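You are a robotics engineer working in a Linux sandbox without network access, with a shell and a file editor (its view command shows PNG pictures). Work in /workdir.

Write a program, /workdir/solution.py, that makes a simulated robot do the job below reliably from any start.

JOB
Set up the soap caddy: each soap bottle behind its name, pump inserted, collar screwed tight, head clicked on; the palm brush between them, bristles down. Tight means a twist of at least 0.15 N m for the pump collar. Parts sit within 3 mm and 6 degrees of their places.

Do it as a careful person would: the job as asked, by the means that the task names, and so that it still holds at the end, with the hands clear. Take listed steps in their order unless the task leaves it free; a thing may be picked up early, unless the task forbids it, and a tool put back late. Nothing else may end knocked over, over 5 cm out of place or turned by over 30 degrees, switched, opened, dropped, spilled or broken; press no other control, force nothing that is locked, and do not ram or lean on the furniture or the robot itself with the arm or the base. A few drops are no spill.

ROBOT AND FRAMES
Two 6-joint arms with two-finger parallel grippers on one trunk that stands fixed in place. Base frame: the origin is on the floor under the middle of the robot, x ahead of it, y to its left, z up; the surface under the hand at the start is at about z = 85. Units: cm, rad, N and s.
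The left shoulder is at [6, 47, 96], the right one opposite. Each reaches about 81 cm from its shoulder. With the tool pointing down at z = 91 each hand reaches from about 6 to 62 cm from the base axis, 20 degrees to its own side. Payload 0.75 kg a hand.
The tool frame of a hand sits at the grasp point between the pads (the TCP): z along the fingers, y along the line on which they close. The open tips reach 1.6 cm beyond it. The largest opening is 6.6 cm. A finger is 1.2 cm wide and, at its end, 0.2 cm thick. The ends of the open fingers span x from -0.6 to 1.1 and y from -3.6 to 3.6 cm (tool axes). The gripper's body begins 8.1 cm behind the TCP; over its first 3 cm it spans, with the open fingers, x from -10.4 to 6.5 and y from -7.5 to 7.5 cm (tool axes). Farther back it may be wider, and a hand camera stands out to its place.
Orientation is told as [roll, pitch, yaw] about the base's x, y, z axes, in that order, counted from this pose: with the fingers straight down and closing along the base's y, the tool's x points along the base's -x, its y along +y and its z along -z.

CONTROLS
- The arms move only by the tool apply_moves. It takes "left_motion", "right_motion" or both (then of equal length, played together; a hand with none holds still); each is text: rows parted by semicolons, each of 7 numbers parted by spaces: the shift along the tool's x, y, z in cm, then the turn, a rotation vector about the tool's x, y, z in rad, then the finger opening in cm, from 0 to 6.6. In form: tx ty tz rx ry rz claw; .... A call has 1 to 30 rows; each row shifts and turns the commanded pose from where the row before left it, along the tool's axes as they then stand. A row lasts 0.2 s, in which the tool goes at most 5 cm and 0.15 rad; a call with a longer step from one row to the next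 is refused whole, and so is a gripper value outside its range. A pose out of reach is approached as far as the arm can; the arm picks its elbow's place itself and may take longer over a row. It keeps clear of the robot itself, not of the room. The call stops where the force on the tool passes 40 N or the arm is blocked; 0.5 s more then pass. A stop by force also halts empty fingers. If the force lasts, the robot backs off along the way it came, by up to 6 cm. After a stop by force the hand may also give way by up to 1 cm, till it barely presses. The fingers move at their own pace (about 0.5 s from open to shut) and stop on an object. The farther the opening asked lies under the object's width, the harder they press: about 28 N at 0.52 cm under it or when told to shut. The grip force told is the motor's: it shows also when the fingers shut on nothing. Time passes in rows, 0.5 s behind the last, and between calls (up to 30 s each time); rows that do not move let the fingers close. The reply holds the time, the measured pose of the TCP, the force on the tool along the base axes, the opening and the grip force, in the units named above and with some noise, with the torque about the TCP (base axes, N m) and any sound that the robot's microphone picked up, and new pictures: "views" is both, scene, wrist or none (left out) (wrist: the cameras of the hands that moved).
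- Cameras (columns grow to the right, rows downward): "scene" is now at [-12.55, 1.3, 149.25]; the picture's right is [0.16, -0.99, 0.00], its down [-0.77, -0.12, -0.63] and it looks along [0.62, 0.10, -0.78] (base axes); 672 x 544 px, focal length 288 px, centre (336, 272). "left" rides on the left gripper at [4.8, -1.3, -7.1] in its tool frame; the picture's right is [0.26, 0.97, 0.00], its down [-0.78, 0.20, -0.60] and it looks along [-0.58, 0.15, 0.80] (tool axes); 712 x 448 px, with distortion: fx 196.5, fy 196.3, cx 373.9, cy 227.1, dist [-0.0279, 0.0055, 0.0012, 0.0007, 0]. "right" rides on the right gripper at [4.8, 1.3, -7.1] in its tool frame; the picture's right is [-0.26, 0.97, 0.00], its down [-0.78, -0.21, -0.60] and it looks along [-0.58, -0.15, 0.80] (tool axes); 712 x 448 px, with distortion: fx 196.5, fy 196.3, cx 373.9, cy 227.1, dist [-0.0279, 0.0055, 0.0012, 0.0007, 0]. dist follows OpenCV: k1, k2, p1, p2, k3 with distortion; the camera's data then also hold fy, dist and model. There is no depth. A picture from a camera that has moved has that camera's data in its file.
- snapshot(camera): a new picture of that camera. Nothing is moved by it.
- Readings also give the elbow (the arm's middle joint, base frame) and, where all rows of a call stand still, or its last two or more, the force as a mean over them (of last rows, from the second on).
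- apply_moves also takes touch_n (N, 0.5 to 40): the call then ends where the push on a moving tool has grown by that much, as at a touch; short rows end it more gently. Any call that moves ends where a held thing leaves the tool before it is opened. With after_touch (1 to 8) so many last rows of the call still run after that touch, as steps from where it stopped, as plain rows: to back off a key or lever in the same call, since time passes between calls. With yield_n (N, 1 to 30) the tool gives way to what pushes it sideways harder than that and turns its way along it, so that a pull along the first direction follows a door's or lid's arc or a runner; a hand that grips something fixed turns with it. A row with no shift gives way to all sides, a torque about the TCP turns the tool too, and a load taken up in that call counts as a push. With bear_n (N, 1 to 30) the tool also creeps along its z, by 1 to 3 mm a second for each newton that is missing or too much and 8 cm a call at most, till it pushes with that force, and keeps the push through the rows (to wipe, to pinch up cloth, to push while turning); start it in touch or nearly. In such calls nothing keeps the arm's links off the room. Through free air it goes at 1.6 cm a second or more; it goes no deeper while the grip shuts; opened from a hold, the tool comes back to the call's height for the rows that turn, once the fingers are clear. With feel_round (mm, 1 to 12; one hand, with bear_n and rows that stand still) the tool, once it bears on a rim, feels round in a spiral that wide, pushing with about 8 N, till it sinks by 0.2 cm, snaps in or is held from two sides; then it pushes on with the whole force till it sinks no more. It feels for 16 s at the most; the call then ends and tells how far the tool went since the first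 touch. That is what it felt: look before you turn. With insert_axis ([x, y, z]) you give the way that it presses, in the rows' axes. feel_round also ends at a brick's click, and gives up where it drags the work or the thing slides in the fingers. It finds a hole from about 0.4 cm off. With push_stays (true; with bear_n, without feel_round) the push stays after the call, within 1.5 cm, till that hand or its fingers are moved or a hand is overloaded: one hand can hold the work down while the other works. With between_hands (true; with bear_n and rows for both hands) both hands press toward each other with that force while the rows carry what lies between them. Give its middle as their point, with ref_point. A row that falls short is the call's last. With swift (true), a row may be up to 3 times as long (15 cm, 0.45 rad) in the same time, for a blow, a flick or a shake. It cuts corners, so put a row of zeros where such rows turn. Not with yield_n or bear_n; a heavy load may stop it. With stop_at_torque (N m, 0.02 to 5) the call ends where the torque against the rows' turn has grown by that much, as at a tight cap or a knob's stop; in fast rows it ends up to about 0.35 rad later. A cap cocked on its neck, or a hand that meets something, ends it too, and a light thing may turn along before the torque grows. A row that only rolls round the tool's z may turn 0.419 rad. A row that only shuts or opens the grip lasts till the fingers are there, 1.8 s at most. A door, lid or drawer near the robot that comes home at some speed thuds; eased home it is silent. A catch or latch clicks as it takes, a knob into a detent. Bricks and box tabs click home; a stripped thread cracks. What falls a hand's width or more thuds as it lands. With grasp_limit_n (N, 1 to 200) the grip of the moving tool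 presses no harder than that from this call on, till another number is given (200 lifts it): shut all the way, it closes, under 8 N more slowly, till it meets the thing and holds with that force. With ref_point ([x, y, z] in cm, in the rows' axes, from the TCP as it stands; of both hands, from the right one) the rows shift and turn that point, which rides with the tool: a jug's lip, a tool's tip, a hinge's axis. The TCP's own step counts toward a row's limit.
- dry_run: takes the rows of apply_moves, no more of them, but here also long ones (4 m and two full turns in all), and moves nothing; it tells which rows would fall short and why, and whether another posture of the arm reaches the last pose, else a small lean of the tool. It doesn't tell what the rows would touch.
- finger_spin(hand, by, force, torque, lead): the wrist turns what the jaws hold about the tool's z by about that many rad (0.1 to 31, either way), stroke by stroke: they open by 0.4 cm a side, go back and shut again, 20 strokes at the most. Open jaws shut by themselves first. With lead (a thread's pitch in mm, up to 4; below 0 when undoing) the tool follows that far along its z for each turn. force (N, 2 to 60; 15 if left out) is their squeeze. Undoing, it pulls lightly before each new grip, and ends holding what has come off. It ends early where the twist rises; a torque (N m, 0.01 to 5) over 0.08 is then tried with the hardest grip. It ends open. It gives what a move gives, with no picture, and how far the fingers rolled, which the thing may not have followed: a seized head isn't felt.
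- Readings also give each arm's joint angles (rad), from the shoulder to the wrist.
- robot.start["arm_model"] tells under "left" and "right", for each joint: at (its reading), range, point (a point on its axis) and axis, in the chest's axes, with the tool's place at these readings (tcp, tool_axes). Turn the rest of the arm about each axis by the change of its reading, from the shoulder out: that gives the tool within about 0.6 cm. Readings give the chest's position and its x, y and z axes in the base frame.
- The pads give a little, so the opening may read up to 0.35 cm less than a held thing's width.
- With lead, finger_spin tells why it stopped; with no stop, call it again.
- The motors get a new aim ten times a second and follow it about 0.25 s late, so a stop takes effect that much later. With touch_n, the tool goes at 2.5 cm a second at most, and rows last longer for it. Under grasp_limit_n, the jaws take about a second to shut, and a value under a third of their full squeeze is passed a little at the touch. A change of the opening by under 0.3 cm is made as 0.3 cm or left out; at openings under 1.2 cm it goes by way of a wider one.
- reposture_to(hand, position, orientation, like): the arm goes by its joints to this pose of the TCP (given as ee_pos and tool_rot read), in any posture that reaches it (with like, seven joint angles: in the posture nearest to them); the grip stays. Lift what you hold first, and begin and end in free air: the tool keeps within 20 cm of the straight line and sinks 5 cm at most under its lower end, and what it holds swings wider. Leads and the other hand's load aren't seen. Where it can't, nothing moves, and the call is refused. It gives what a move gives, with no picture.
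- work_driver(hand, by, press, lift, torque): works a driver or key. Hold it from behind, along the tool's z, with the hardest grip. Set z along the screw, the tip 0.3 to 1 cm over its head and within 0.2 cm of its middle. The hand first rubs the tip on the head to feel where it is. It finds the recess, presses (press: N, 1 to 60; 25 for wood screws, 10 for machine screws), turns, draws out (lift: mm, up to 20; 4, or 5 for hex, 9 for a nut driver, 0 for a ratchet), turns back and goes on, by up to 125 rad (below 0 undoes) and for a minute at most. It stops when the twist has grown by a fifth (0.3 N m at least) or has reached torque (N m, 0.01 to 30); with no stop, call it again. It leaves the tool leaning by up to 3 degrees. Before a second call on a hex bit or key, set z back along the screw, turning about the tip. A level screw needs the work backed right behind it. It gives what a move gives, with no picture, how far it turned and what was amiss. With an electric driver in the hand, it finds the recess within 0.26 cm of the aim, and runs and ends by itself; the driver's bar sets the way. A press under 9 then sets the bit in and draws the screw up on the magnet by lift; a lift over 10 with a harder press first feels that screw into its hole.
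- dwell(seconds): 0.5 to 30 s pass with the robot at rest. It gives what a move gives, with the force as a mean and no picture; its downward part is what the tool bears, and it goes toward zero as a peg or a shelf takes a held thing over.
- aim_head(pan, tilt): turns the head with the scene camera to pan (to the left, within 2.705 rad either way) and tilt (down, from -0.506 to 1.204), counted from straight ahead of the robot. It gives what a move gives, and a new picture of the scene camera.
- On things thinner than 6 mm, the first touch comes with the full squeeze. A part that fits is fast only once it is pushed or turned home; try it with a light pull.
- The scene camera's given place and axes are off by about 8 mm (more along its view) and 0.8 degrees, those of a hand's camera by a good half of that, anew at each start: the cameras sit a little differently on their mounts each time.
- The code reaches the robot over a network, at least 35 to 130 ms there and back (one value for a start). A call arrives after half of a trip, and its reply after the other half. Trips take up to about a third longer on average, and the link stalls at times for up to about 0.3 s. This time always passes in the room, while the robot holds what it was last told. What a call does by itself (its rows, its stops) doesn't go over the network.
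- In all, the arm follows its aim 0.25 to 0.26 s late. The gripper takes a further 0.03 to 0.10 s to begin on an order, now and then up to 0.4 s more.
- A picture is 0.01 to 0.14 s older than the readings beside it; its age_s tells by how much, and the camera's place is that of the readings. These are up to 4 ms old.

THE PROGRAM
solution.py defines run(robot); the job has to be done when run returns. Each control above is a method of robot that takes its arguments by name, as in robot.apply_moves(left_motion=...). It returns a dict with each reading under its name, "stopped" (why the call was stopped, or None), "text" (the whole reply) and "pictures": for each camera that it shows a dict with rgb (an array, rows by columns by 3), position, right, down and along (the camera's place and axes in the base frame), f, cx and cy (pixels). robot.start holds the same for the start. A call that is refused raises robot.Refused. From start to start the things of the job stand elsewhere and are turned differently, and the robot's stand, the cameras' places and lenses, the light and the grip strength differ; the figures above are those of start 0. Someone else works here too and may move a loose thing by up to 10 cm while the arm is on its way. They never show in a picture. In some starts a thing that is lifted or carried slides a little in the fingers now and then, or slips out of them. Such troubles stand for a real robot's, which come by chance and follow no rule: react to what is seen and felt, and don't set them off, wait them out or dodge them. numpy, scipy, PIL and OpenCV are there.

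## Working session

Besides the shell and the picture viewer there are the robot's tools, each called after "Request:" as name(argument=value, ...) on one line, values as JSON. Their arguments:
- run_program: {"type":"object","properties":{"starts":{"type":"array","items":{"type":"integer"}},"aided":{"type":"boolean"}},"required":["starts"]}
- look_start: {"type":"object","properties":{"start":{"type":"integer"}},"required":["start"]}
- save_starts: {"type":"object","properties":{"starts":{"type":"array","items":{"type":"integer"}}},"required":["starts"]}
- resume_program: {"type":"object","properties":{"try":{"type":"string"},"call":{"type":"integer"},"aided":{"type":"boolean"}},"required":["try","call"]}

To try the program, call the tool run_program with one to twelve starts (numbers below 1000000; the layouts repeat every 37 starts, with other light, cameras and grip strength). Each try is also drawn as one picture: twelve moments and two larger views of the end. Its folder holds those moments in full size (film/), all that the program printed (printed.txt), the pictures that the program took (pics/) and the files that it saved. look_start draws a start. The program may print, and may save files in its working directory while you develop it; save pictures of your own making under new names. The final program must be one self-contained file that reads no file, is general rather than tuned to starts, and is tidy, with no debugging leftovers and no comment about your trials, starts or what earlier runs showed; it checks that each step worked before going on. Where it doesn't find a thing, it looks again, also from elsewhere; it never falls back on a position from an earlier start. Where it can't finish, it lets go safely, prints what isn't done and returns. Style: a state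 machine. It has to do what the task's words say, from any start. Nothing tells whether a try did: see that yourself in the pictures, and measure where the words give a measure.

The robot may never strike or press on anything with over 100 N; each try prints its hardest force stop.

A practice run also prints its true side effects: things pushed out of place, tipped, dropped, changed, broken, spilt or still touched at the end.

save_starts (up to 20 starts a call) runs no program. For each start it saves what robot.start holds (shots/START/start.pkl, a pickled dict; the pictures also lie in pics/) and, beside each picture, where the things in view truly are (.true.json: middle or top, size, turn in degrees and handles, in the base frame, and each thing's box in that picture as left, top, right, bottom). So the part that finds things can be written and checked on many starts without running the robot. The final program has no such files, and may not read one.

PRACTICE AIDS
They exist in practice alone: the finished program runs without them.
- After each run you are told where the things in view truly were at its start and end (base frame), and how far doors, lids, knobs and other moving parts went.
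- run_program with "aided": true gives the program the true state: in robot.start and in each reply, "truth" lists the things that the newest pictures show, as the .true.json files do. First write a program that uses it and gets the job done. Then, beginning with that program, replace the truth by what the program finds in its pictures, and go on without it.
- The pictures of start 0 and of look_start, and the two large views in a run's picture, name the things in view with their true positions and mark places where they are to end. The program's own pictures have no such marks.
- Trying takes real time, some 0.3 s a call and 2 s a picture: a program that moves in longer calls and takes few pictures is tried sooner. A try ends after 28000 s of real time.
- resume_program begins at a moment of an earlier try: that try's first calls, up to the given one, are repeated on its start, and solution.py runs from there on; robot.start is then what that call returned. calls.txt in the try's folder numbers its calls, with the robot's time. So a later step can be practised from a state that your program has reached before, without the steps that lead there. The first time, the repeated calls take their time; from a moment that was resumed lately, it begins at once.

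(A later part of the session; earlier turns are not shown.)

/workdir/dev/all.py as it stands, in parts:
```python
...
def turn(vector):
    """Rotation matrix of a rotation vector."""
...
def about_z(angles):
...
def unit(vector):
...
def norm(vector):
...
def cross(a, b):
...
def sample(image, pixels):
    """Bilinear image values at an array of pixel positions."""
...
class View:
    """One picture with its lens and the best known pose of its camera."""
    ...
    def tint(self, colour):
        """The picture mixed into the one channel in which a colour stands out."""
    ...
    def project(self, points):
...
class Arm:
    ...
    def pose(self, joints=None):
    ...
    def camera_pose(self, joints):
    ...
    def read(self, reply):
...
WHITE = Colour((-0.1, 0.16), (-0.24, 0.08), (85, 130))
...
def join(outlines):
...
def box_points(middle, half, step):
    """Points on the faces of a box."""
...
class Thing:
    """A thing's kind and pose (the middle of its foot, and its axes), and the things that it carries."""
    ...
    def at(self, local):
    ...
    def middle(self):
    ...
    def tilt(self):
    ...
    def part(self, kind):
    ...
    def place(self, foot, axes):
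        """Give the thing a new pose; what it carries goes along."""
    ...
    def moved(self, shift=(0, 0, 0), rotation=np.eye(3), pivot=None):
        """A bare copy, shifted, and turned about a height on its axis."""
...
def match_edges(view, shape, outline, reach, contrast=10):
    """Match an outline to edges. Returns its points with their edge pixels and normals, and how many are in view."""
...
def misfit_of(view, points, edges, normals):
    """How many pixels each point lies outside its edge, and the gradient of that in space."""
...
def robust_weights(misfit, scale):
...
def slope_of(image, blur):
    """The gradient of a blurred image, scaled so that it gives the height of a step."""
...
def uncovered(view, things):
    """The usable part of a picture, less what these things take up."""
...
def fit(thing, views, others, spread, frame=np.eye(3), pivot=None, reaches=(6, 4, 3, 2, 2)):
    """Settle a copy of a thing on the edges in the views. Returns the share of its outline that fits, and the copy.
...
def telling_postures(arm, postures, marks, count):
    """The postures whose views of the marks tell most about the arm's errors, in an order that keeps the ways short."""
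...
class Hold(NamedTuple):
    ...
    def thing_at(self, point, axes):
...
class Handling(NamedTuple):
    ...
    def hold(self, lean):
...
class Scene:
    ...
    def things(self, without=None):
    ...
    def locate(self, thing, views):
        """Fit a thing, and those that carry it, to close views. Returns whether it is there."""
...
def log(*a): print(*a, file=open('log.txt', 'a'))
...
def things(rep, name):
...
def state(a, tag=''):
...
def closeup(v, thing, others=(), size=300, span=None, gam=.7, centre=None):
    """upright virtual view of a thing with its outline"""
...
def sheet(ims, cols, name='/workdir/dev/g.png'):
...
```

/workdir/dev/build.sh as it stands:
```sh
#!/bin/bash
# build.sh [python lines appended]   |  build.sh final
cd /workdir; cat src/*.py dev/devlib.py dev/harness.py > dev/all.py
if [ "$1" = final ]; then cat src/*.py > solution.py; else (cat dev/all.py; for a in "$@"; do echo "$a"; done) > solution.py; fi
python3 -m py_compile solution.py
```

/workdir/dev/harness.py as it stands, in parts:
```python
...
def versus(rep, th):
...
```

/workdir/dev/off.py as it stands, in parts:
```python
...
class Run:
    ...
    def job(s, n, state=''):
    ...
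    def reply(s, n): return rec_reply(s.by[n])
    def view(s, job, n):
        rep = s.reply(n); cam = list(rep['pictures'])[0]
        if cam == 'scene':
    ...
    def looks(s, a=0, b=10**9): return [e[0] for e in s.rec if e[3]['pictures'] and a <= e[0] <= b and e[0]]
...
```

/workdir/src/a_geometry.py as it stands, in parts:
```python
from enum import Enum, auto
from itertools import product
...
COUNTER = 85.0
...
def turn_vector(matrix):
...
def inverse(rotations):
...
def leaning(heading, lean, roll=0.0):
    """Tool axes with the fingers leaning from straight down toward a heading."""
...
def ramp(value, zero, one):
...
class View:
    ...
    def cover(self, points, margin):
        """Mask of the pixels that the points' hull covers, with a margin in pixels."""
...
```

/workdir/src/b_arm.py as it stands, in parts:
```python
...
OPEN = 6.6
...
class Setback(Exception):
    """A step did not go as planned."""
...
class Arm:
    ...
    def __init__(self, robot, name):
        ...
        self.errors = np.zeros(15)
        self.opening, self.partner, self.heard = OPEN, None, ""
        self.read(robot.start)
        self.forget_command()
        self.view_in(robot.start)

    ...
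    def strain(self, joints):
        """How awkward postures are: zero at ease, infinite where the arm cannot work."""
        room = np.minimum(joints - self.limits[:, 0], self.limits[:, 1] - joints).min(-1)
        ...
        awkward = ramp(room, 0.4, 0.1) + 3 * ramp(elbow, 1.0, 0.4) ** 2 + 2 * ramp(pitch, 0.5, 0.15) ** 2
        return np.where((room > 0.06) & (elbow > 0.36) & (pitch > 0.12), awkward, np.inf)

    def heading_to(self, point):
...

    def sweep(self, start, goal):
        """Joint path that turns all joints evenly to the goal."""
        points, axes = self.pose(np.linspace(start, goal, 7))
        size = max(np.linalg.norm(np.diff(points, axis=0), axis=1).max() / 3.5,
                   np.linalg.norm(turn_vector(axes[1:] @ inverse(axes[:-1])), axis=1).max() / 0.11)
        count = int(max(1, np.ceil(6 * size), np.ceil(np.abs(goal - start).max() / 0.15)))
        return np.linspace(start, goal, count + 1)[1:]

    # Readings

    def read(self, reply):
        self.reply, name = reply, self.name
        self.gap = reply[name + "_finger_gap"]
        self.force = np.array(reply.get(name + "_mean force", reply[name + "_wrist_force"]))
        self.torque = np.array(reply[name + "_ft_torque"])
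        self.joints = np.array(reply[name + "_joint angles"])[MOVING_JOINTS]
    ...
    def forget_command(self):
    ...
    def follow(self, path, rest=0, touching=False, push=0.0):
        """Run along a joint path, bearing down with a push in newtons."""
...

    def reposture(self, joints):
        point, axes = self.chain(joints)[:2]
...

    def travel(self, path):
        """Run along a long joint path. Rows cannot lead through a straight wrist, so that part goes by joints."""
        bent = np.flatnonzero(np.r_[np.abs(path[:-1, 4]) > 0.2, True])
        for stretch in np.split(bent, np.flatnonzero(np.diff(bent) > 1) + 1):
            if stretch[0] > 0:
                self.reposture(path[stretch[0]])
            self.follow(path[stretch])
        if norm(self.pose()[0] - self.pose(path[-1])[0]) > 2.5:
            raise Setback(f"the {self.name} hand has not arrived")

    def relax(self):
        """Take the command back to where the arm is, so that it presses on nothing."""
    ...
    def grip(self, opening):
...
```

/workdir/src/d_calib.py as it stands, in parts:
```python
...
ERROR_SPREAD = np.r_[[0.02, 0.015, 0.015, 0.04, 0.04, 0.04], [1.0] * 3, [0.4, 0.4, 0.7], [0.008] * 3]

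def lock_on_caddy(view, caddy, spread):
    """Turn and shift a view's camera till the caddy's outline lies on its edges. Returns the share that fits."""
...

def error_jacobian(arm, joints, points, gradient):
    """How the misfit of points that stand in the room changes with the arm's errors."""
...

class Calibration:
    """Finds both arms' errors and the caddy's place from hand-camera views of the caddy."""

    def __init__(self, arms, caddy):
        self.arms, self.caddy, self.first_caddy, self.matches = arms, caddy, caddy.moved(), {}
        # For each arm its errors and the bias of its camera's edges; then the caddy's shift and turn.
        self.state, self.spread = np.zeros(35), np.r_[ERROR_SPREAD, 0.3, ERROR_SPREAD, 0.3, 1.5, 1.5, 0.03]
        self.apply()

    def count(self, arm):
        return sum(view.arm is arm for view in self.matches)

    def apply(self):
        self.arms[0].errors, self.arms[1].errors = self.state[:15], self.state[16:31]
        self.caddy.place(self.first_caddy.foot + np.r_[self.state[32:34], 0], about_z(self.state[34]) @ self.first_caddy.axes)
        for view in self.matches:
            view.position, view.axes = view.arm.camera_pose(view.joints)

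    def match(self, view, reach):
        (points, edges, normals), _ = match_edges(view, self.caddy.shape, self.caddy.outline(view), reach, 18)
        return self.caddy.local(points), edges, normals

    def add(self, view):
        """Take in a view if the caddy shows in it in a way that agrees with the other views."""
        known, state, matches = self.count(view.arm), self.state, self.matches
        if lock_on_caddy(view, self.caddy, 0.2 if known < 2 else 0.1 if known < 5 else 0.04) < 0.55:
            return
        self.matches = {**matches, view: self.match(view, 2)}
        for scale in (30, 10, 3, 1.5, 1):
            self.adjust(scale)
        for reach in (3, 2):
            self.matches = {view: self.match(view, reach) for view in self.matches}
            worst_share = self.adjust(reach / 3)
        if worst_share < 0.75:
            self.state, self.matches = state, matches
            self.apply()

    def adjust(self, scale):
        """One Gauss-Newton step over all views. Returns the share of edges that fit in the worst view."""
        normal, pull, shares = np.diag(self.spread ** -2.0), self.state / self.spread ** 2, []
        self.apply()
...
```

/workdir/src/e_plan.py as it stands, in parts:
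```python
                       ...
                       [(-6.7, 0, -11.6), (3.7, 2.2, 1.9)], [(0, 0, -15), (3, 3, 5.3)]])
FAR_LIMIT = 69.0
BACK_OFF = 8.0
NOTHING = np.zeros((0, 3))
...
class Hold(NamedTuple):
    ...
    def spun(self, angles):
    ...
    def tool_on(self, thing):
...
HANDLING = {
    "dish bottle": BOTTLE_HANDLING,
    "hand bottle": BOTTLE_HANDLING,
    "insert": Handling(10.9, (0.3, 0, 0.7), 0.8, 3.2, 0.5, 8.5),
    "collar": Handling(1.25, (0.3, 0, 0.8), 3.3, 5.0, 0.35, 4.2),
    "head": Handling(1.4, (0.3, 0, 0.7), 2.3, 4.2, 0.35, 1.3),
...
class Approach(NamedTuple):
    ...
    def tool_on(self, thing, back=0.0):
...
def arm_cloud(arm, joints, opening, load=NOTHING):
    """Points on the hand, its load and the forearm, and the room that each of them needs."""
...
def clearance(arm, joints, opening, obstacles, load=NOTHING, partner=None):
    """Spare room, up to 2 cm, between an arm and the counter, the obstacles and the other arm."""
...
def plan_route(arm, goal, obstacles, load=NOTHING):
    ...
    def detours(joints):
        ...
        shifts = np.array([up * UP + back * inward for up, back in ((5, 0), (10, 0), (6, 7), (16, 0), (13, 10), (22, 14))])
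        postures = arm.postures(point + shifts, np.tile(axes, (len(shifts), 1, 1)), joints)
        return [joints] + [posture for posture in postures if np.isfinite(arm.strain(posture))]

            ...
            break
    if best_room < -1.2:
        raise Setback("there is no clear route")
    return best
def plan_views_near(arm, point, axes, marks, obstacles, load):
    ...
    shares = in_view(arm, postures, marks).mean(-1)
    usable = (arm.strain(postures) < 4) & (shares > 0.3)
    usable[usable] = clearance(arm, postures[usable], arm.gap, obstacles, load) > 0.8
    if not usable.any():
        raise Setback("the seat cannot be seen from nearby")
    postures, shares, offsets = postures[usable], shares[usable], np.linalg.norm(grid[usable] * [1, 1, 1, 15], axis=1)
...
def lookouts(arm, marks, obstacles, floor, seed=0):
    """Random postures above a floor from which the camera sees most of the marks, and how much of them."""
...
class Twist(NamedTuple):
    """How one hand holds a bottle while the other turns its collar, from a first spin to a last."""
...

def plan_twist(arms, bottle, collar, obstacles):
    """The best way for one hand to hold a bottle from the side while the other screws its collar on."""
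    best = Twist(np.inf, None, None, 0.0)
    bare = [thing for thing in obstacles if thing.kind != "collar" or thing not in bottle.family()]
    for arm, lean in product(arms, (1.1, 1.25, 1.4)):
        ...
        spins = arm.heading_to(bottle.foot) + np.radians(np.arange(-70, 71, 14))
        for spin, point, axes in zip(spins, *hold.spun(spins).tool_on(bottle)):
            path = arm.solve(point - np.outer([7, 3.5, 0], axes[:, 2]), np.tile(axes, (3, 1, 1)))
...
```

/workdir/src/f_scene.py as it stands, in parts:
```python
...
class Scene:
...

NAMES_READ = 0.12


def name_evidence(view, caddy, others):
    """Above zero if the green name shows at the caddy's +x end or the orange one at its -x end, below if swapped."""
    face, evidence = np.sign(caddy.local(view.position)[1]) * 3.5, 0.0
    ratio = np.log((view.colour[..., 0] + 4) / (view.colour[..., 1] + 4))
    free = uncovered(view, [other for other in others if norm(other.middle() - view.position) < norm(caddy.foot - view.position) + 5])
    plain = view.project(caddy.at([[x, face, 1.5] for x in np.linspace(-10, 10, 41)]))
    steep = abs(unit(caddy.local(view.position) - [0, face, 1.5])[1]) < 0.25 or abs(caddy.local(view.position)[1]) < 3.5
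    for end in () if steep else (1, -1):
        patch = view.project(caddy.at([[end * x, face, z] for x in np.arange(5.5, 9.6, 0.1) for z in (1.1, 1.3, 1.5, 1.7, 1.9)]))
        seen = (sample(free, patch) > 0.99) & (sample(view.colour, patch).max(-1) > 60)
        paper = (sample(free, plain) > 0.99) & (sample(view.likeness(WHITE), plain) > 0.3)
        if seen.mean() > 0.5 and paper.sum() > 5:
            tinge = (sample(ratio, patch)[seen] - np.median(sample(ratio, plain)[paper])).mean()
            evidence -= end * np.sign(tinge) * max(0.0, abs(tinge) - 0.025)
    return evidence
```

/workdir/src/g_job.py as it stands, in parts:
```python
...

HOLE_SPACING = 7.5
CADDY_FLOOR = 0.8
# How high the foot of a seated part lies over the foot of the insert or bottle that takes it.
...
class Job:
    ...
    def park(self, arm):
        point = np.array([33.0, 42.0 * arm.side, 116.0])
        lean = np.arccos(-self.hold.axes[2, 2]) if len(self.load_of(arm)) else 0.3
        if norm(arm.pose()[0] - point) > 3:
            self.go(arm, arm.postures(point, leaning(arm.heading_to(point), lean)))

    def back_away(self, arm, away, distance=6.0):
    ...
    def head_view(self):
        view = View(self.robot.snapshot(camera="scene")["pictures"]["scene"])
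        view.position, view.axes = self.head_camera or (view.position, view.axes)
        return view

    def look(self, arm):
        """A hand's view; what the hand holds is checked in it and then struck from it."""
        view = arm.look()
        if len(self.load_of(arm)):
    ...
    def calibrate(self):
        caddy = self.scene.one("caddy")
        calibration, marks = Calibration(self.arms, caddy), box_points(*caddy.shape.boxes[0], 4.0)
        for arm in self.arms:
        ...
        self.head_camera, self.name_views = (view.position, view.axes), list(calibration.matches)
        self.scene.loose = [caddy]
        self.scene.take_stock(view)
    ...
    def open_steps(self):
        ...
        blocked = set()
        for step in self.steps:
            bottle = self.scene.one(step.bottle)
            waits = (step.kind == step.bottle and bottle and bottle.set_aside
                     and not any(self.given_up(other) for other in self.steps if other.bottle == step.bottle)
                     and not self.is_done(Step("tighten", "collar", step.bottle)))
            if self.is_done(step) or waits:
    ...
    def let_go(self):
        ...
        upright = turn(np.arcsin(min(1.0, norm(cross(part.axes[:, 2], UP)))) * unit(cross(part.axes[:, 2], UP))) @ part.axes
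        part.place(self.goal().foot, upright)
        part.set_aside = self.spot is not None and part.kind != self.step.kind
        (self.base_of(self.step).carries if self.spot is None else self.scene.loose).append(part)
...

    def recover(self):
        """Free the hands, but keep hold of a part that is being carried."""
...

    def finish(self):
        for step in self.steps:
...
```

View /workdir/dev/g.png

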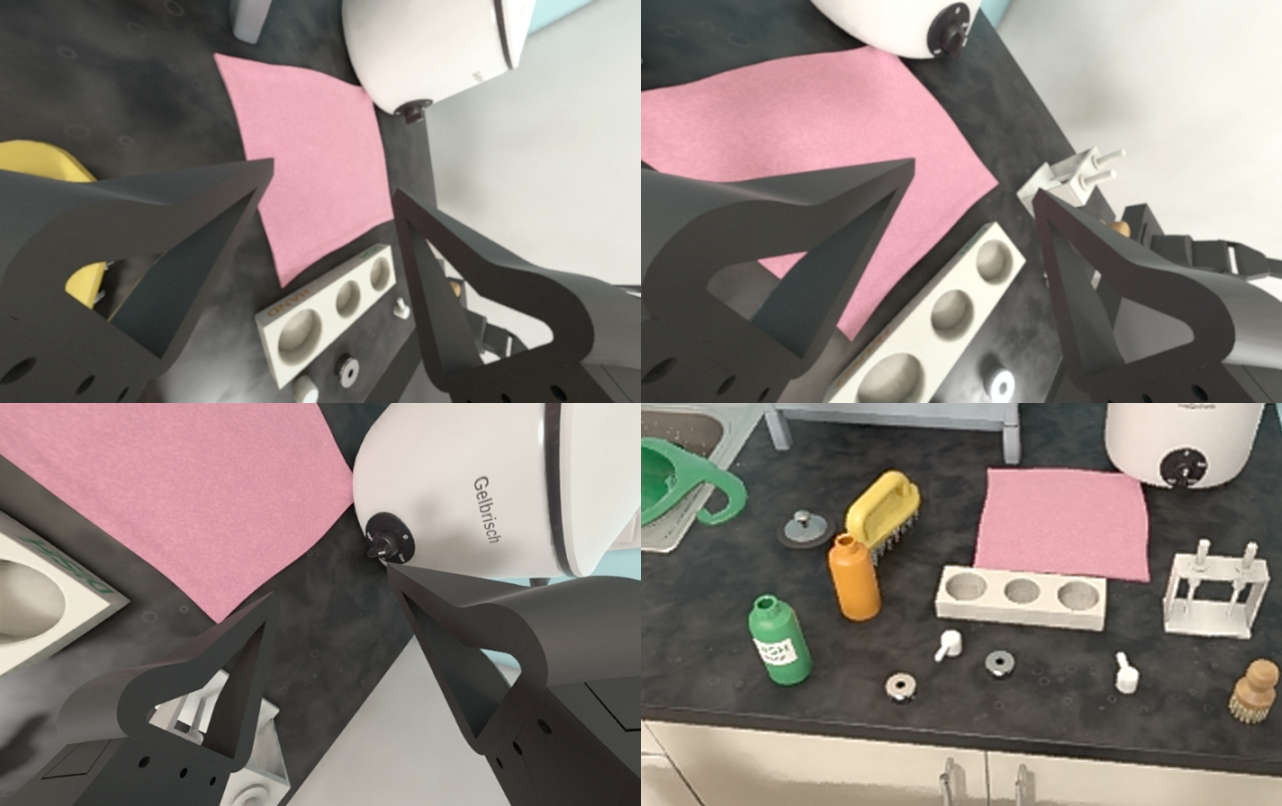

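```bash
cd /workdir && python3 - <<'E'
import re
p='src/d_calib.py'; s=open(p).read()
a=s.index('def lock_on_caddy'); b=s.index('def error_jacobian')
s=s[:a]+'''def rough_match(view, caddy, spread):
    """Match the caddy's outline to edges by one turn of the camera. Returns points, edge pixels and normals."""
    slope = slope_of(view.tint(WHITE), 2.0) * view.free[..., None]
    outline = caddy.outline(view, step=0.6)
    normals, local = view.outline(*outline)[1], view.local(outline[0])
    angles, sight = np.arange(-spread, spread + 1e-6, 0.012), unit(view.local(caddy.middle()))
    swings = Rotation.from_rotvec([(a, b, 0) for a, b in product(angles, angles)]).as_matrix()
    pixels = view.pixels(local @ np.vstack([turn(roll * sight) @ swings for roll in np.linspace(-0.6, 0.6, 9) * spread]))
    falls = np.clip(-(sample(slope, pixels) * normals).sum(-1), -10, 60)
    best = np.argmax(falls.sum(1))
    good = falls[best] > 15
    return outline[0][good], pixels[best, good], normals[good]


def lock_on_caddy(view, caddy):
    """Turn and shift a view's camera till the caddy's outline lies on its edges. Returns the share that fits."""
    origin, prior, matches, share = view.position, np.diag([2.0] * 3 + [100.0] * 3), rough_match(view, caddy, 0.04), 0.0
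    for reach in (20, 5, 4, 3, 2, 2):
        misfit, gradient = misfit_of(view, *matches)
        jacobian = -np.c_[gradient, cross(matches[0] - view.position, gradient)]
        weighted = jacobian.T * robust_weights(misfit, reach / 3)
        step = -np.linalg.solve(weighted @ jacobian + prior, weighted @ misfit + prior @ np.r_[view.position - origin, 0, 0, 0])
        view.position, view.axes = view.position + step[:3], turn(step[3:]) @ view.axes
        matches, seen = match_edges(view, caddy.shape, caddy.outline(view), min(reach, 4), 18)
        share = (np.abs(misfit_of(view, *matches)[0]) < 1).sum() / max(seen, 70)
    return share


'''+s[b:]
a=s.index('class Calibration')
s=s[:a]+'''class Calibration:
    """Finds both arms' errors and the caddy's place from hand-camera views of the caddy."""

    def __init__(self, arms, caddy, views):
        self.arms, self.caddy, self.first_caddy, self.views = arms, caddy, caddy.moved(), views
        # For each arm its errors and the bias of its camera's edges; then the caddy's shift and turn.
        self.state, self.spread = np.zeros(35), np.r_[ERROR_SPREAD, 0.3, ERROR_SPREAD, 0.3, 1.5, 1.5, 0.03]
        self.apply()

    def apply(self):
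        self.arms[0].errors, self.arms[1].errors = self.state[:15], self.state[16:31]
        self.caddy.place(self.first_caddy.foot + np.r_[self.state[32:34], 0], about_z(self.state[34]) @ self.first_caddy.axes)
        for view in self.views:
            view.position, view.axes = view.arm.camera_pose(view.joints)

    def solve(self):
        """Match roughly, then ever more closely. Returns the views that agree in the end."""
        for spread in (0.2, 0.06):
            self.adjust([rough_match(view, self.caddy, spread) for view in self.views], (40, 20, 10, 5, 3))
        for reach in (8, 6, 4, 3, 2, 2, 2):
            matches = [match_edges(view, self.caddy.shape, self.caddy.outline(view), reach, 18)[0] for view in self.views]
            shares = self.adjust(matches, (reach / 3,) * 2)
        return [view for view, share in zip(self.views, shares) if share > 0.75]

    def adjust(self, matches, scales):
        """Gauss-Newton steps over all views. Returns for each view the share of its edges that fit."""
        matches = [(self.caddy.local(points), edges, normals) for points, edges, normals in matches]
        for scale in scales:
            normal, pull, shares = np.diag(self.spread ** -2.0), self.state / self.spread ** 2, []
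            for view, (points, edges, normals) in zip(self.views, matches):
                first, points = 16 * self.arms.index(view.arm), self.caddy.at(points)
                misfit, gradient = misfit_of(view, points, edges, normals)
                misfit, jacobian = misfit + self.state[first + 15], np.zeros((len(points), 35))
                jacobian[:, first:first + 16] = np.c_[error_jacobian(view.arm, view.joints, points, gradient), np.ones(len(points))]
                jacobian[:, 32:] = np.c_[gradient[:, :2], cross(points - self.caddy.foot, gradient)[:, 2]]
                weighted = jacobian.T * robust_weights(misfit, scale) * 2.0 / max(1.0, scale) ** 2
                normal, pull = normal + weighted @ jacobian, pull + weighted @ misfit
                shares.append((np.abs(misfit) < 1).sum() / max(len(misfit), 40))
            self.state = self.state - np.linalg.solve(normal, pull)
            self.apply()
        return shares
'''
open(p,'w').write(s)

p='src/f_scene.py'; s=open(p).read()
a=s.index('def name_evidence')
s=s[:a]+'''def name_evidence(view, caddy, others):
    """Above zero if the green name shows at the caddy's +x end or the orange one at its -x end, below if swapped."""
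    eye, evidence = caddy.local(view.position), 0.0
    face, ratio = np.sign(eye[1]) * 3.5, np.log((view.colour[..., 0] + 4) / (view.colour[..., 1] + 4))
    free = uncovered(view, [other for other in others if norm(other.middle() - view.position) < norm(caddy.foot - view.position) + 5])
    for end in (1, -1):
        patch = view.project(caddy.at([[end * x, face, z] for x in np.arange(4.0, 10.6, 0.1) for z in np.linspace(1.0, 2.0, 5)]))
        lettered, seen = np.repeat(np.abs(np.arange(4.0, 10.6, 0.1) - HOLE_SPACING) < 2.1, 5), sample(free, patch) > 0.99
        facing = unit(eye - [end * HOLE_SPACING, face, 1.5])[1] * np.sign(face)
        if facing > 0.25 and seen[lettered].mean() > 0.6 and seen[~lettered].mean() > 0.3:
            tinge = sample(ratio, patch)[seen & lettered].mean() - np.median(sample(ratio, patch)[seen & ~lettered])
            evidence -= end * np.sign(tinge) * np.clip(abs(tinge) - 0.03, 0, 0.15)
    return evidence
'''
s=s.replace("NAMES_READ = 0.12","HOLE_SPACING = 7.5\nNAMES_READ = 0.12")
open(p,'w').write(s)
p='src/g_job.py'; s=open(p).read()
s=s.replace("HOLE_SPACING = 7.5\n","")
open(p,'w').write(s)
E
sed -i "/Calibration, 'add'/d; /Arm, 'reposture'/d" dev/harness.py
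cd dev; bash build.sh; cat > u9.py <<'E'
from off import *
from multiprocessing import Pool
def cases():
    for d in sorted(glob.glob('/workdir/runs/0[12][0-9]_start*')):
        n,st=os.path.basename(d).split('_start')
        if int(n)<19: continue
        js=sorted(int(os.path.basename(j)[4:].split('.')[0]) for j in glob.glob(d+'/job_*.CALIBRATE.pkl'))
        for k in js: yield int(n),int(st),k
def one(case):
    n,st,k=case; r=Run(n,st); j=r.job(k,'CALIB'); c=j.scene.one('caddy'); t0=time.process_time()
    end=min([a for a,f in r.jobs if a>k]+[10**9])
    ns=[m for m in r.looks(k+1,end) if 'scene' not in r.by[m][3]['pictures']]
    views=[r.view(j,m) for m in ns]; cal=Calibration(j.arms,c,views); good=cal.solve(); out=f'{case} {len(views)} {len(good)} {versus(r.reply(ns[0]),c)} %.0fs\n'%(time.process_time()-t0)
    for a in j.arms: out+=f'    {np.degrees(a.errors[:6]).round(1)} {a.errors[6:12].round(2)} {np.degrees(a.errors[12:]).round(1)}\n'
    out+='    names '+' '.join('%.2f'%name_evidence(v,c,j.scene.others(c)) for v in good)
    sv=[m for m in r.looks(k+1,end) if 'scene' in r.by[m][3]['pictures']]
    if sv: v=View(r.reply(sv[-1])['pictures']['scene']); p=v.position; out+=' head %.2f %s'%(lock_on_caddy(v,c), v.position-p)
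    return out
print('\n'.join(Pool(2).map(one,list(cases()))))
E
python3 u9.py
```

```text
(19, 1, 3) 16 16 caddy:-1.2,3.8,0.0 y1 2s
    [ 0.1  0.2 -0.  -2.5  0.3  0.5] [-0.37 -0.23 -0.08 -0.43 -0.6   0.22] [ 0.1 -0.2  0.1]
    [ 0.1 -0.1 -0.1  2.  -2.2  3. ] [-0.15 -0.14 -0.12 -0.36  0.13 -0.38] [0.1 0.3 0.1]
    names 0.19 0.22 0.18 0.00 0.00 0.22 0.00 0.00 0.12 0.20 0.14 0.00 0.17 0.00 0.05 0.09 head 1.00 [0.642 0.033 0.464]
(20, 1, 3) 18 18 caddy:-0.3,4.4,0.0 y1 3s
    [ 0.  -0.4  0.2 -2.6  0.3  0.4] [-0.37 -0.22 -0.31 -0.32 -0.54  0.34] [ 0.2 -0.3  0.1]
    [ 0.  -0.5  0.1  2.1 -2.2  2.7] [-0.2  -0.18 -0.13 -0.36  0.05 -0.21] [0.  0.3 0.1]
    names 0.20 0.27 0.00 0.22 0.00 0.12 0.23 0.00 0.00 0.00 0.00 0.14 0.16 0.00 0.18 0.23 0.24 0.12 head 1.00 [0.662 0.038 0.43 ]
(22, 0, 3) 18 18 caddy:-2.3,5.7,0.0 y-0 3s
    [ 0.2 -0.  -0.2 -2.   1.4  1.9] [-0.19  0.06 -0.34  0.31  0.47 -0.29] [ 0.1 -0.1 -0.1]
    [ 0.2 -0.2 -0.2 -0.2  0.6 -0.5] [-0.02  0.53 -0.25  0.6   0.1  -0.36] [ 0.1 -0.1 -0. ]
    names 0.24 0.18 0.14 0.00 0.00 0.16 0.00 0.00 0.21 0.27 0.24 0.00 0.09 0.16 0.12 0.18 0.00 0.00 head 1.00 [ 0.433 -0.046  0.026]
(22, 12, 3) 9 9 caddy:-8.1,-5.9,0.0 y-1 1s
    [ 0.3  0.4 -0.   1.9  0.1 -0.2] [-0.09  0.11  0.23  0.34  0.09 -0.58] [ 0.3  0.  -0. ]
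    [0. 0. 0. 0. 0. 0.] [0. 0. 0. 0. 0. 0.] [0. 0. 0.]
    names 0.15 0.00 0.09 0.17 0.00 0.15 0.18 0.19 0.00
(22, 12, 25) 9 9 caddy:-8.0,-6.2,0.0 y-1 1s
    [ 0.3  0.3 -0.   1.9  0.1 -0.2] [-0.1   0.13  0.21  0.34  0.1  -0.57] [ 0.3  0.1 -0. ]
    [0. 0. 0. 0. 0. 0.] [0. 0. 0. 0. 0. 0.] [0. 0. 0.]
    names 0.00 0.00 0.06 0.00 0.24 0.22 0.14 0.15 0.16
(22, 12, 46) 18 18 caddy:-2.3,-2.7,0.0 y-1 3s
    [-0.4  0.4 -0.1  1.9  0.2 -0.3] [ 0.05  0.02  0.24  0.34  0.02 -0.58] [ 0.2  0.  -0. ]
    [-0.4 -0.2 -0.3  0.2  0.8  2.4] [-0.4  -0.05 -0.24 -0.13 -0.49  0.41] [-0.1 -0.1  0.1]
    names 0.00 0.20 0.00 0.00 0.07 0.19 0.12 0.00 0.09 0.26 0.19 0.00 0.00 0.15 0.00 0.00 0.08 0.12 head 0.96 [0.381 0.072 0.421]
(22, 2, 3) 18 18 caddy:4.4,-2.0,0.0 y-1 3s
    [ 0.1 -0.2  0.1  0.5 -0.1 -0.4] [ 0.63 -0.04 -0.07  0.28  0.38 -0.27] [ 0.   0.2 -0. ]
    [-0.2  0.4 -0.2 -0.3  0.9 -0.7] [ 0.44  0.03  0.15 -0.13  0.03 -0.54] [ 0.3  0.5 -0. ]
    names 0.21 0.00 0.24 0.00 0.12 0.00 0.19 0.00 0.00 0.28 0.28 0.00 0.00 0.19 0.17 0.16 0.00 0.00 head 0.96 [0.924 0.028 0.214]
(22, 3, 3) 18 18 caddy:10.9,-2.4,0.0 y0 3s
    [-0.5  0.3 -0.5  2.3 -2.1 -1.3] [ 0.31  0.06  0.05  0.62 -0.25 -0.92] [-0.2  0.7  0.1]
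    [-0.3 -0.  -0.  -0.7 -1.1  0.6] [ 0.31  0.22  0.01 -0.07 -0.27  0.3 ] [-0.1 -0.5  0.1]
    names 0.00 0.24 0.00 0.22 0.00 0.13 0.00 0.00 0.19 0.30 0.29 0.07 0.17 0.21 0.16 0.00 0.00 0.00 head 0.98 [ 1.597  0.115 -0.381]
(22, 5, 3) 18 18 caddy:-6.4,4.8,0.0 y1 3s
    [-0.5  0.5 -0.7 -0.   2.1 -2.4] [-0.5   0.12 -0.12 -0.14  0.02  0.35] [-0.1  0.2  0.1]
    [-0.7  0.2 -0.4  3.3  1.2  1.2] [-0.04 -0.05  0.08  0.39  0.34 -0.15] [-0.1 -0.6  0. ]
    names 0.00 0.00 0.00 0.00 0.00 0.00 0.00 0.00 0.00 0.00 0.00 0.00 0.00 0.00 0.00 0.00 0.00 0.00 head 1.00 [0.088 0.061 0.271]
(22, 5, 54) 18 18 caddy:-6.6,5.0,0.0 y1 3s
    [-0.4  0.3 -0.4  0.   2.  -2.3] [-0.49  0.14  0.03 -0.17 -0.    0.5 ] [-0.   0.2  0.1]
    [-0.7  0.1 -0.2  3.4  1.2  1.2] [-0.04 -0.08  0.14  0.39  0.3  -0.09] [-0.2 -0.6  0. ]
    names 0.00 0.00 0.00 0.00 0.00 0.00 0.00 0.00 0.00 0.00 0.00 0.00 0.00 0.00 0.00 0.00 0.00 0.00 head 1.00 [0.078 0.061 0.279]
(22, 5, 104) 18 18 caddy:-7.1,5.3,0.0 y1 3s
    [-0.4  0.5 -0.6 -0.   2.1 -2.3] [-0.47  0.09 -0.   -0.07  0.08  0.37] [0.1 0.  0.1]
    [-0.6  0.1 -0.4  3.3  1.3  1.3] [-0.04 -0.04 -0.08  0.35  0.39 -0.17] [-0.  -0.5  0. ]
    names 0.00 0.00 0.00 0.00 0.00 0.00 0.00 0.00 0.00 0.00 0.00 0.00 0.00 0.00 0.00 0.00 0.00 0.00
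(22, 6, 3) 18 18 caddy:7.2,-1.4,0.0 y-1 3s
    [ 0.7  0.7 -0.3 -0.9 -3.   2.8] [-0.16  0.11  0.34  0.55 -0.19 -0.2 ] [-0.2 -0.4 -0.1]
    [-1.2  0.1  0.2  2.1  1.3 -0.6] [ 0.72  0.08  0.47 -0.21  0.41  0.23] [-0.1 -0.  -0.1]
    names 0.08 0.00 0.00 0.00 0.25 0.23 0.16 0.00 0.21 0.28 0.08 0.29 0.15 0.00 0.14 0.00 0.15 0.18 head 0.94 [0.921 0.179 0.22 ]
```

```bash
cd /workdir/dev && cat > u10.py <<'E'
from off import *
r = Run(22, 6); j = r.job(157, 'CARRY'); p=j.scene.held; ims=[]
for n in (159,161,163):
    v=r.view(j,n); a=v.arm; p.place(*j.hold.thing_at(*a.pose())); ims.append(closeup(v,p,size=420,span=3))
    print(n,[ (t['centre'],t.get('tilt')) for t in things(r.reply(n),'collar')], p.middle(), np.degrees(p.tilt()), fit(p,[v],(),(0.02, 0.02, 0.02, 0.003, 0.003, 0.003),a.pose()[1],1.25,(3,2))[0])
sheet(ims,3)
E
python3 u10.py
```

```text
159 [([41.9, 15.5, 85.9], 0), ([42.9, -11.5, 102.2], 1)] [ 43.529 -11.56  102.22 ] 1.0182570919276543 0.6136363636363636
161 [([41.9, 15.5, 85.9], 0), ([33.5, -17.0, 102.8], 1)] [ 34.117 -17.023 102.838] 0.5679996413062545 0.6136363636363636
163 [([41.9, 15.5, 85.9], 0), ([37.3, -14.8, 103.2], 0)] [ 37.849 -14.871 103.285] 0.464875540801605 0.6136363636363636
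```

View /workdir/dev/g.png

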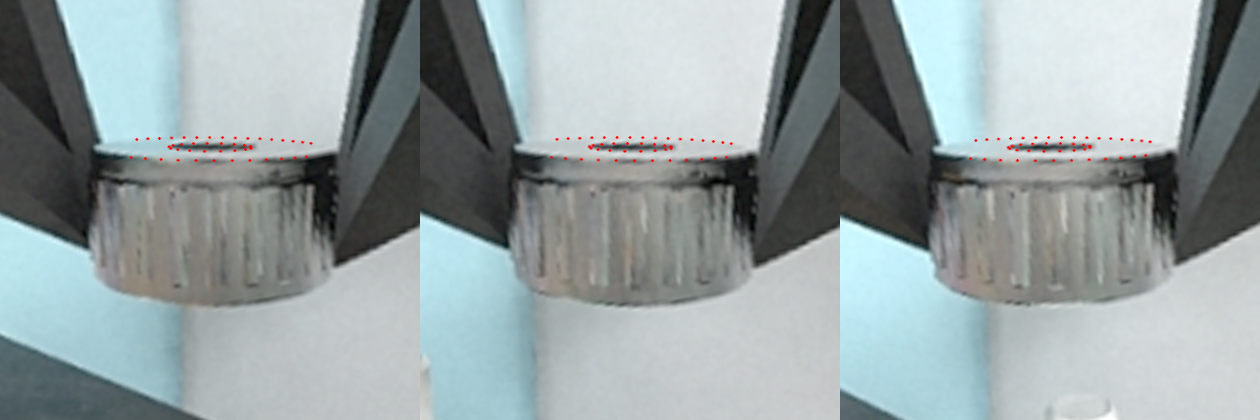

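```bash
cd /workdir && python3 - <<'E'
def sub(p, *pairs):
    s=open(p).read()
    for a,b in pairs:
        assert s.count(a)==1,(p,a,s.count(a))
        s=s.replace(a,b)
    open(p,'w').write(s)
def cut(p,a,b,new=''):
    s=open(p).read(); i=s.index(a); j=s.index(b,i); open(p,'w').write(s[:i]+new+s[j:])
open('dev/ed.py','w').write('''def sub(p, *pairs):
    p='/workdir/src/'+p; s=open(p).read()
    for a,b in pairs:
        assert s.count(a)==1,(p,a,s.count(a))
        s=s.replace(a,b)
    open(p,'w').write(s)
def cut(p,a,b,new=''):
    p='/workdir/src/'+p; s=open(p).read(); i=s.index(a); j=s.index(b,i) if b else len(s); open(p,'w').write(s[:i]+new+s[j:])
''')
E
cd dev && python3 - <<'E'
from ed import *
cut('b_arm.py','    def sweep(self','    # Readings','''    def sweep(self, start, goal):
        """Joint path that turns all joints evenly to the goal. Through a straight wrist, only its pitch changes."""
        stops, path = [start, goal], []
        if start[4] * goal[4] < 0:
            straight = start + (goal - start) * start[4] / (start[4] - goal[4])
            stops[1:1] = [straight + 0.22 * np.sign(end[4]) * np.eye(6)[4] for end in stops]
        for first, last in zip(stops, stops[1:]):
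            points, axes = self.pose(np.linspace(first, last, 7))
            size = max(np.linalg.norm(np.diff(points, axis=0), axis=1).max() / 3.5,
                       np.linalg.norm(turn_vector(axes[1:] @ inverse(axes[:-1])), axis=1).max() / 0.11)
            count = int(max(1, np.ceil(6 * size), np.ceil(np.abs(last - first).max() / 0.15)))
            path.append(np.linspace(first, last, count + 1)[1:])
        return np.vstack(path)

''')
cut('b_arm.py','    def reposture(self','    def relax','''    def travel(self, path):
        self.follow(path)
        (point, axes), (goal, goal_axes) = self.pose(), self.pose(path[-1])
        if norm(point - goal) > 2.5 or norm(turn_vector(axes @ goal_axes.T)) > 0.2:
            self.mishaps.append(path[-1])
            raise Setback(f"the {self.name} hand has not arrived")

''')
sub('b_arm.py',
('''self.opening, self.partner, self.heard = OPEN, None, ""''','''self.opening, self.partner, self.heard, self.mishaps = OPEN, None, "", []'''),
('''        return np.where((room > 0.06) & (elbow''','''        for mishap in self.mishaps:
            awkward = awkward + 1.5 * ramp(np.linalg.norm(joints - mishap, axis=-1), 0.8, 0.2)
        return np.where((room > 0.06) & (elbow'''),
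('''"""How awkward postures are: zero at ease, infinite where the arm cannot work."""''','''"""How awkward postures are: zero at ease, more where motions have failed, infinite where the arm cannot work."""'''),
('''            self.forget_command()
            raise Setback(reply''','''            self.mishaps.append(self.goal)
            self.forget_command()
            raise Setback(reply'''))
sub('e_plan.py',
('''    best = Twist(np.inf, None, None, 0.0)
''','''    best, upright = Twist(np.inf, None, None, 0.0), Thing(bottle.kind, bottle.foot)
'''),
('''*hold.spun(spins).tool_on(bottle)):''','''*hold.spun(spins).tool_on(upright)):'''),
('''def plan_twist(arms, bottle, collar, obstacles):
    """The best way for one hand to hold a bottle from the side while the other screws its collar on."""
''','''def plan_twist(arms, bottle, collar, obstacles):
    """The best way for one hand to hold a bottle from the side while the other screws its collar on."""
'''),
('''FAR_LIMIT = 69.0
''','''NEAR_LIMIT, FAR_LIMIT = 32.0, 69.0
'''),
('''        postures = arm.postures(point + shifts, np.tile(axes, (len(shifts), 1, 1)), joints)
''','''        if len(load):
            shifts[:, 0] = np.maximum(shifts[:, 0], min(0, NEAR_LIMIT - point[0]))
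        postures = arm.postures(point + shifts, np.tile(axes, (len(shifts), 1, 1)), joints)
'''),
('''    if best_room < -1.2:
        raise''','''    if best_room < -1.2 or clearance(arm, goal, arm.opening, obstacles, load) < -0.6:
        arm.mishaps.append(goal)
        raise'''),
('''    usable = (arm.strain(postures) < 4) & (shares > 0.3)
''','''    usable = (arm.strain(postures) < 4) & (shares > 0.3)
    if len(load):
        usable &= arm.pose(postures)[0][:, 0] > min(NEAR_LIMIT, point[0] - 1)
'''))
cut('g_job.py','        calibration, marks = Cal','        self.scene.loose = [caddy]','''        marks, views = caddy.at(box_points(*caddy.shape.boxes[0], 4.0)), []
        for arm in self.arms:
            postures, _ = lookouts(arm, marks, self.scene.things(), COUNTER + 19, self.setbacks.get(None, 0))
            for posture in telling_postures(arm, postures, marks, 9):
                self.go(arm, posture)
                views.append(arm.look())
            self.park(arm)
        self.name_views = Calibration(self.arms, caddy, views).solve()
        if min(sum(view.arm is arm for view in self.name_views) for arm in self.arms) < 7:
            for arm in self.arms:
                arm.errors = np.zeros(15)
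            raise Setback("the views of the caddy do not agree")
        view = self.head_view()
        if lock_on_caddy(view, caddy) < 0.5:
            raise Setback("the caddy is not where the hands saw it")
        self.head_camera = view.position, view.axes
''')
sub('g_job.py',
('''        view.position, view.axes = self.head_camera or (view.position, view.axes)
        return view
''','''        view.position, view.axes = self.head_camera or (view.position, view.axes)
        for arm in self.arms:
            cloud, needs = arm_cloud(arm, arm.joints, arm.gap, self.load_of(arm))
            view.free[view.cover(cloud[needs < 1], 3) | view.cover(cloud[needs > 1], 20)] = 0
        return view
'''),
('''        point = np.array([33.0, 42.0 * arm.side, 116.0])
        lean = np.arccos(-self.hold.axes[2, 2]) if len(self.load_of(arm)) else 0.3
        if norm(arm.pose()[0] - point) > 3:
            self.go(arm, arm.postures(point, leaning(arm.heading_to(point), lean)))
''','''        """Take an empty hand out of the way."""
        point = np.array([33.0, 42.0 * arm.side, 116.0])
        if norm(arm.pose()[0] - point) > 3 and not len(self.load_of(arm)):
            self.go(arm, arm.postures(point, leaning(arm.heading_to(point), 0.3)))
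'''),
('''        part.place(self.goal().foot, upright)
''','''        part.place(self.goal().foot, upright if len(part.shape.boxes) else np.eye(3))
'''),
('''        for step in self.steps:
            if not self.is_done(step):
                print(f"Not done: {step}")
        return State.DONE
''','''        """Set down what is still held, clear the hands, and tell what is left undone."""
        with suppress(Setback, self.robot.Refused):
            if self.scene.held:
                self.put_down()
                self.seat()
                self.let_go()
        for arm in self.arms:
            with suppress(Setback, self.robot.Refused):
                self.free_hand(arm)
                self.park(arm)
        for step in self.steps or ["set up the caddy"]:
            if not self.steps or not self.is_done(step):
                print(f"Not done: {step}")
        return State.DONE
'''))
cut('g_job.py','    def recover(self)','    def finish','''    def free_hand(self, arm):
        if arm.opening == 0 and not len(self.load_of(arm)):
            arm.relax()
            arm.grip(min(OPEN, arm.gap + 2.5))
            self.back_away(arm, -arm.pose()[1][:, 2], 5.0)

    def recover(self):
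        """Free the hands, but keep hold of a part that is being carried."""
        if self.scene.held and self.way.arm.gap < 0.5 * HANDLING[self.part.kind].width:
            self.scene.held = None
        for arm in self.arms:
            self.free_hand(arm)
        return State.SURVEY if self.steps else State.FIND_CADDY

''')
sub('a_geometry.py',('from enum','from contextlib import suppress\nfrom enum'))
E
bash build.sh "STOP = lambda job, st: sum(job.setbacks.values()) >= 4"; cat > u11.py <<'E'
from off import *
r = Run(22, 5); j = r.job(44, 'READ'); c=j.scene.one('caddy'); ims=[]
for n in r.looks(45,52)+r.looks(95,102):
    v=r.view(j,n); j.scene.locate(c,[v]); print(n, name_evidence(v,c,j.scene.others(c)))
E
python3 u11.py
```

```text
47 -0.1389344
49 -0.10185414
52 -0.14485723
97 -0.12847482
99 -0.11562788
102 -0.15
```

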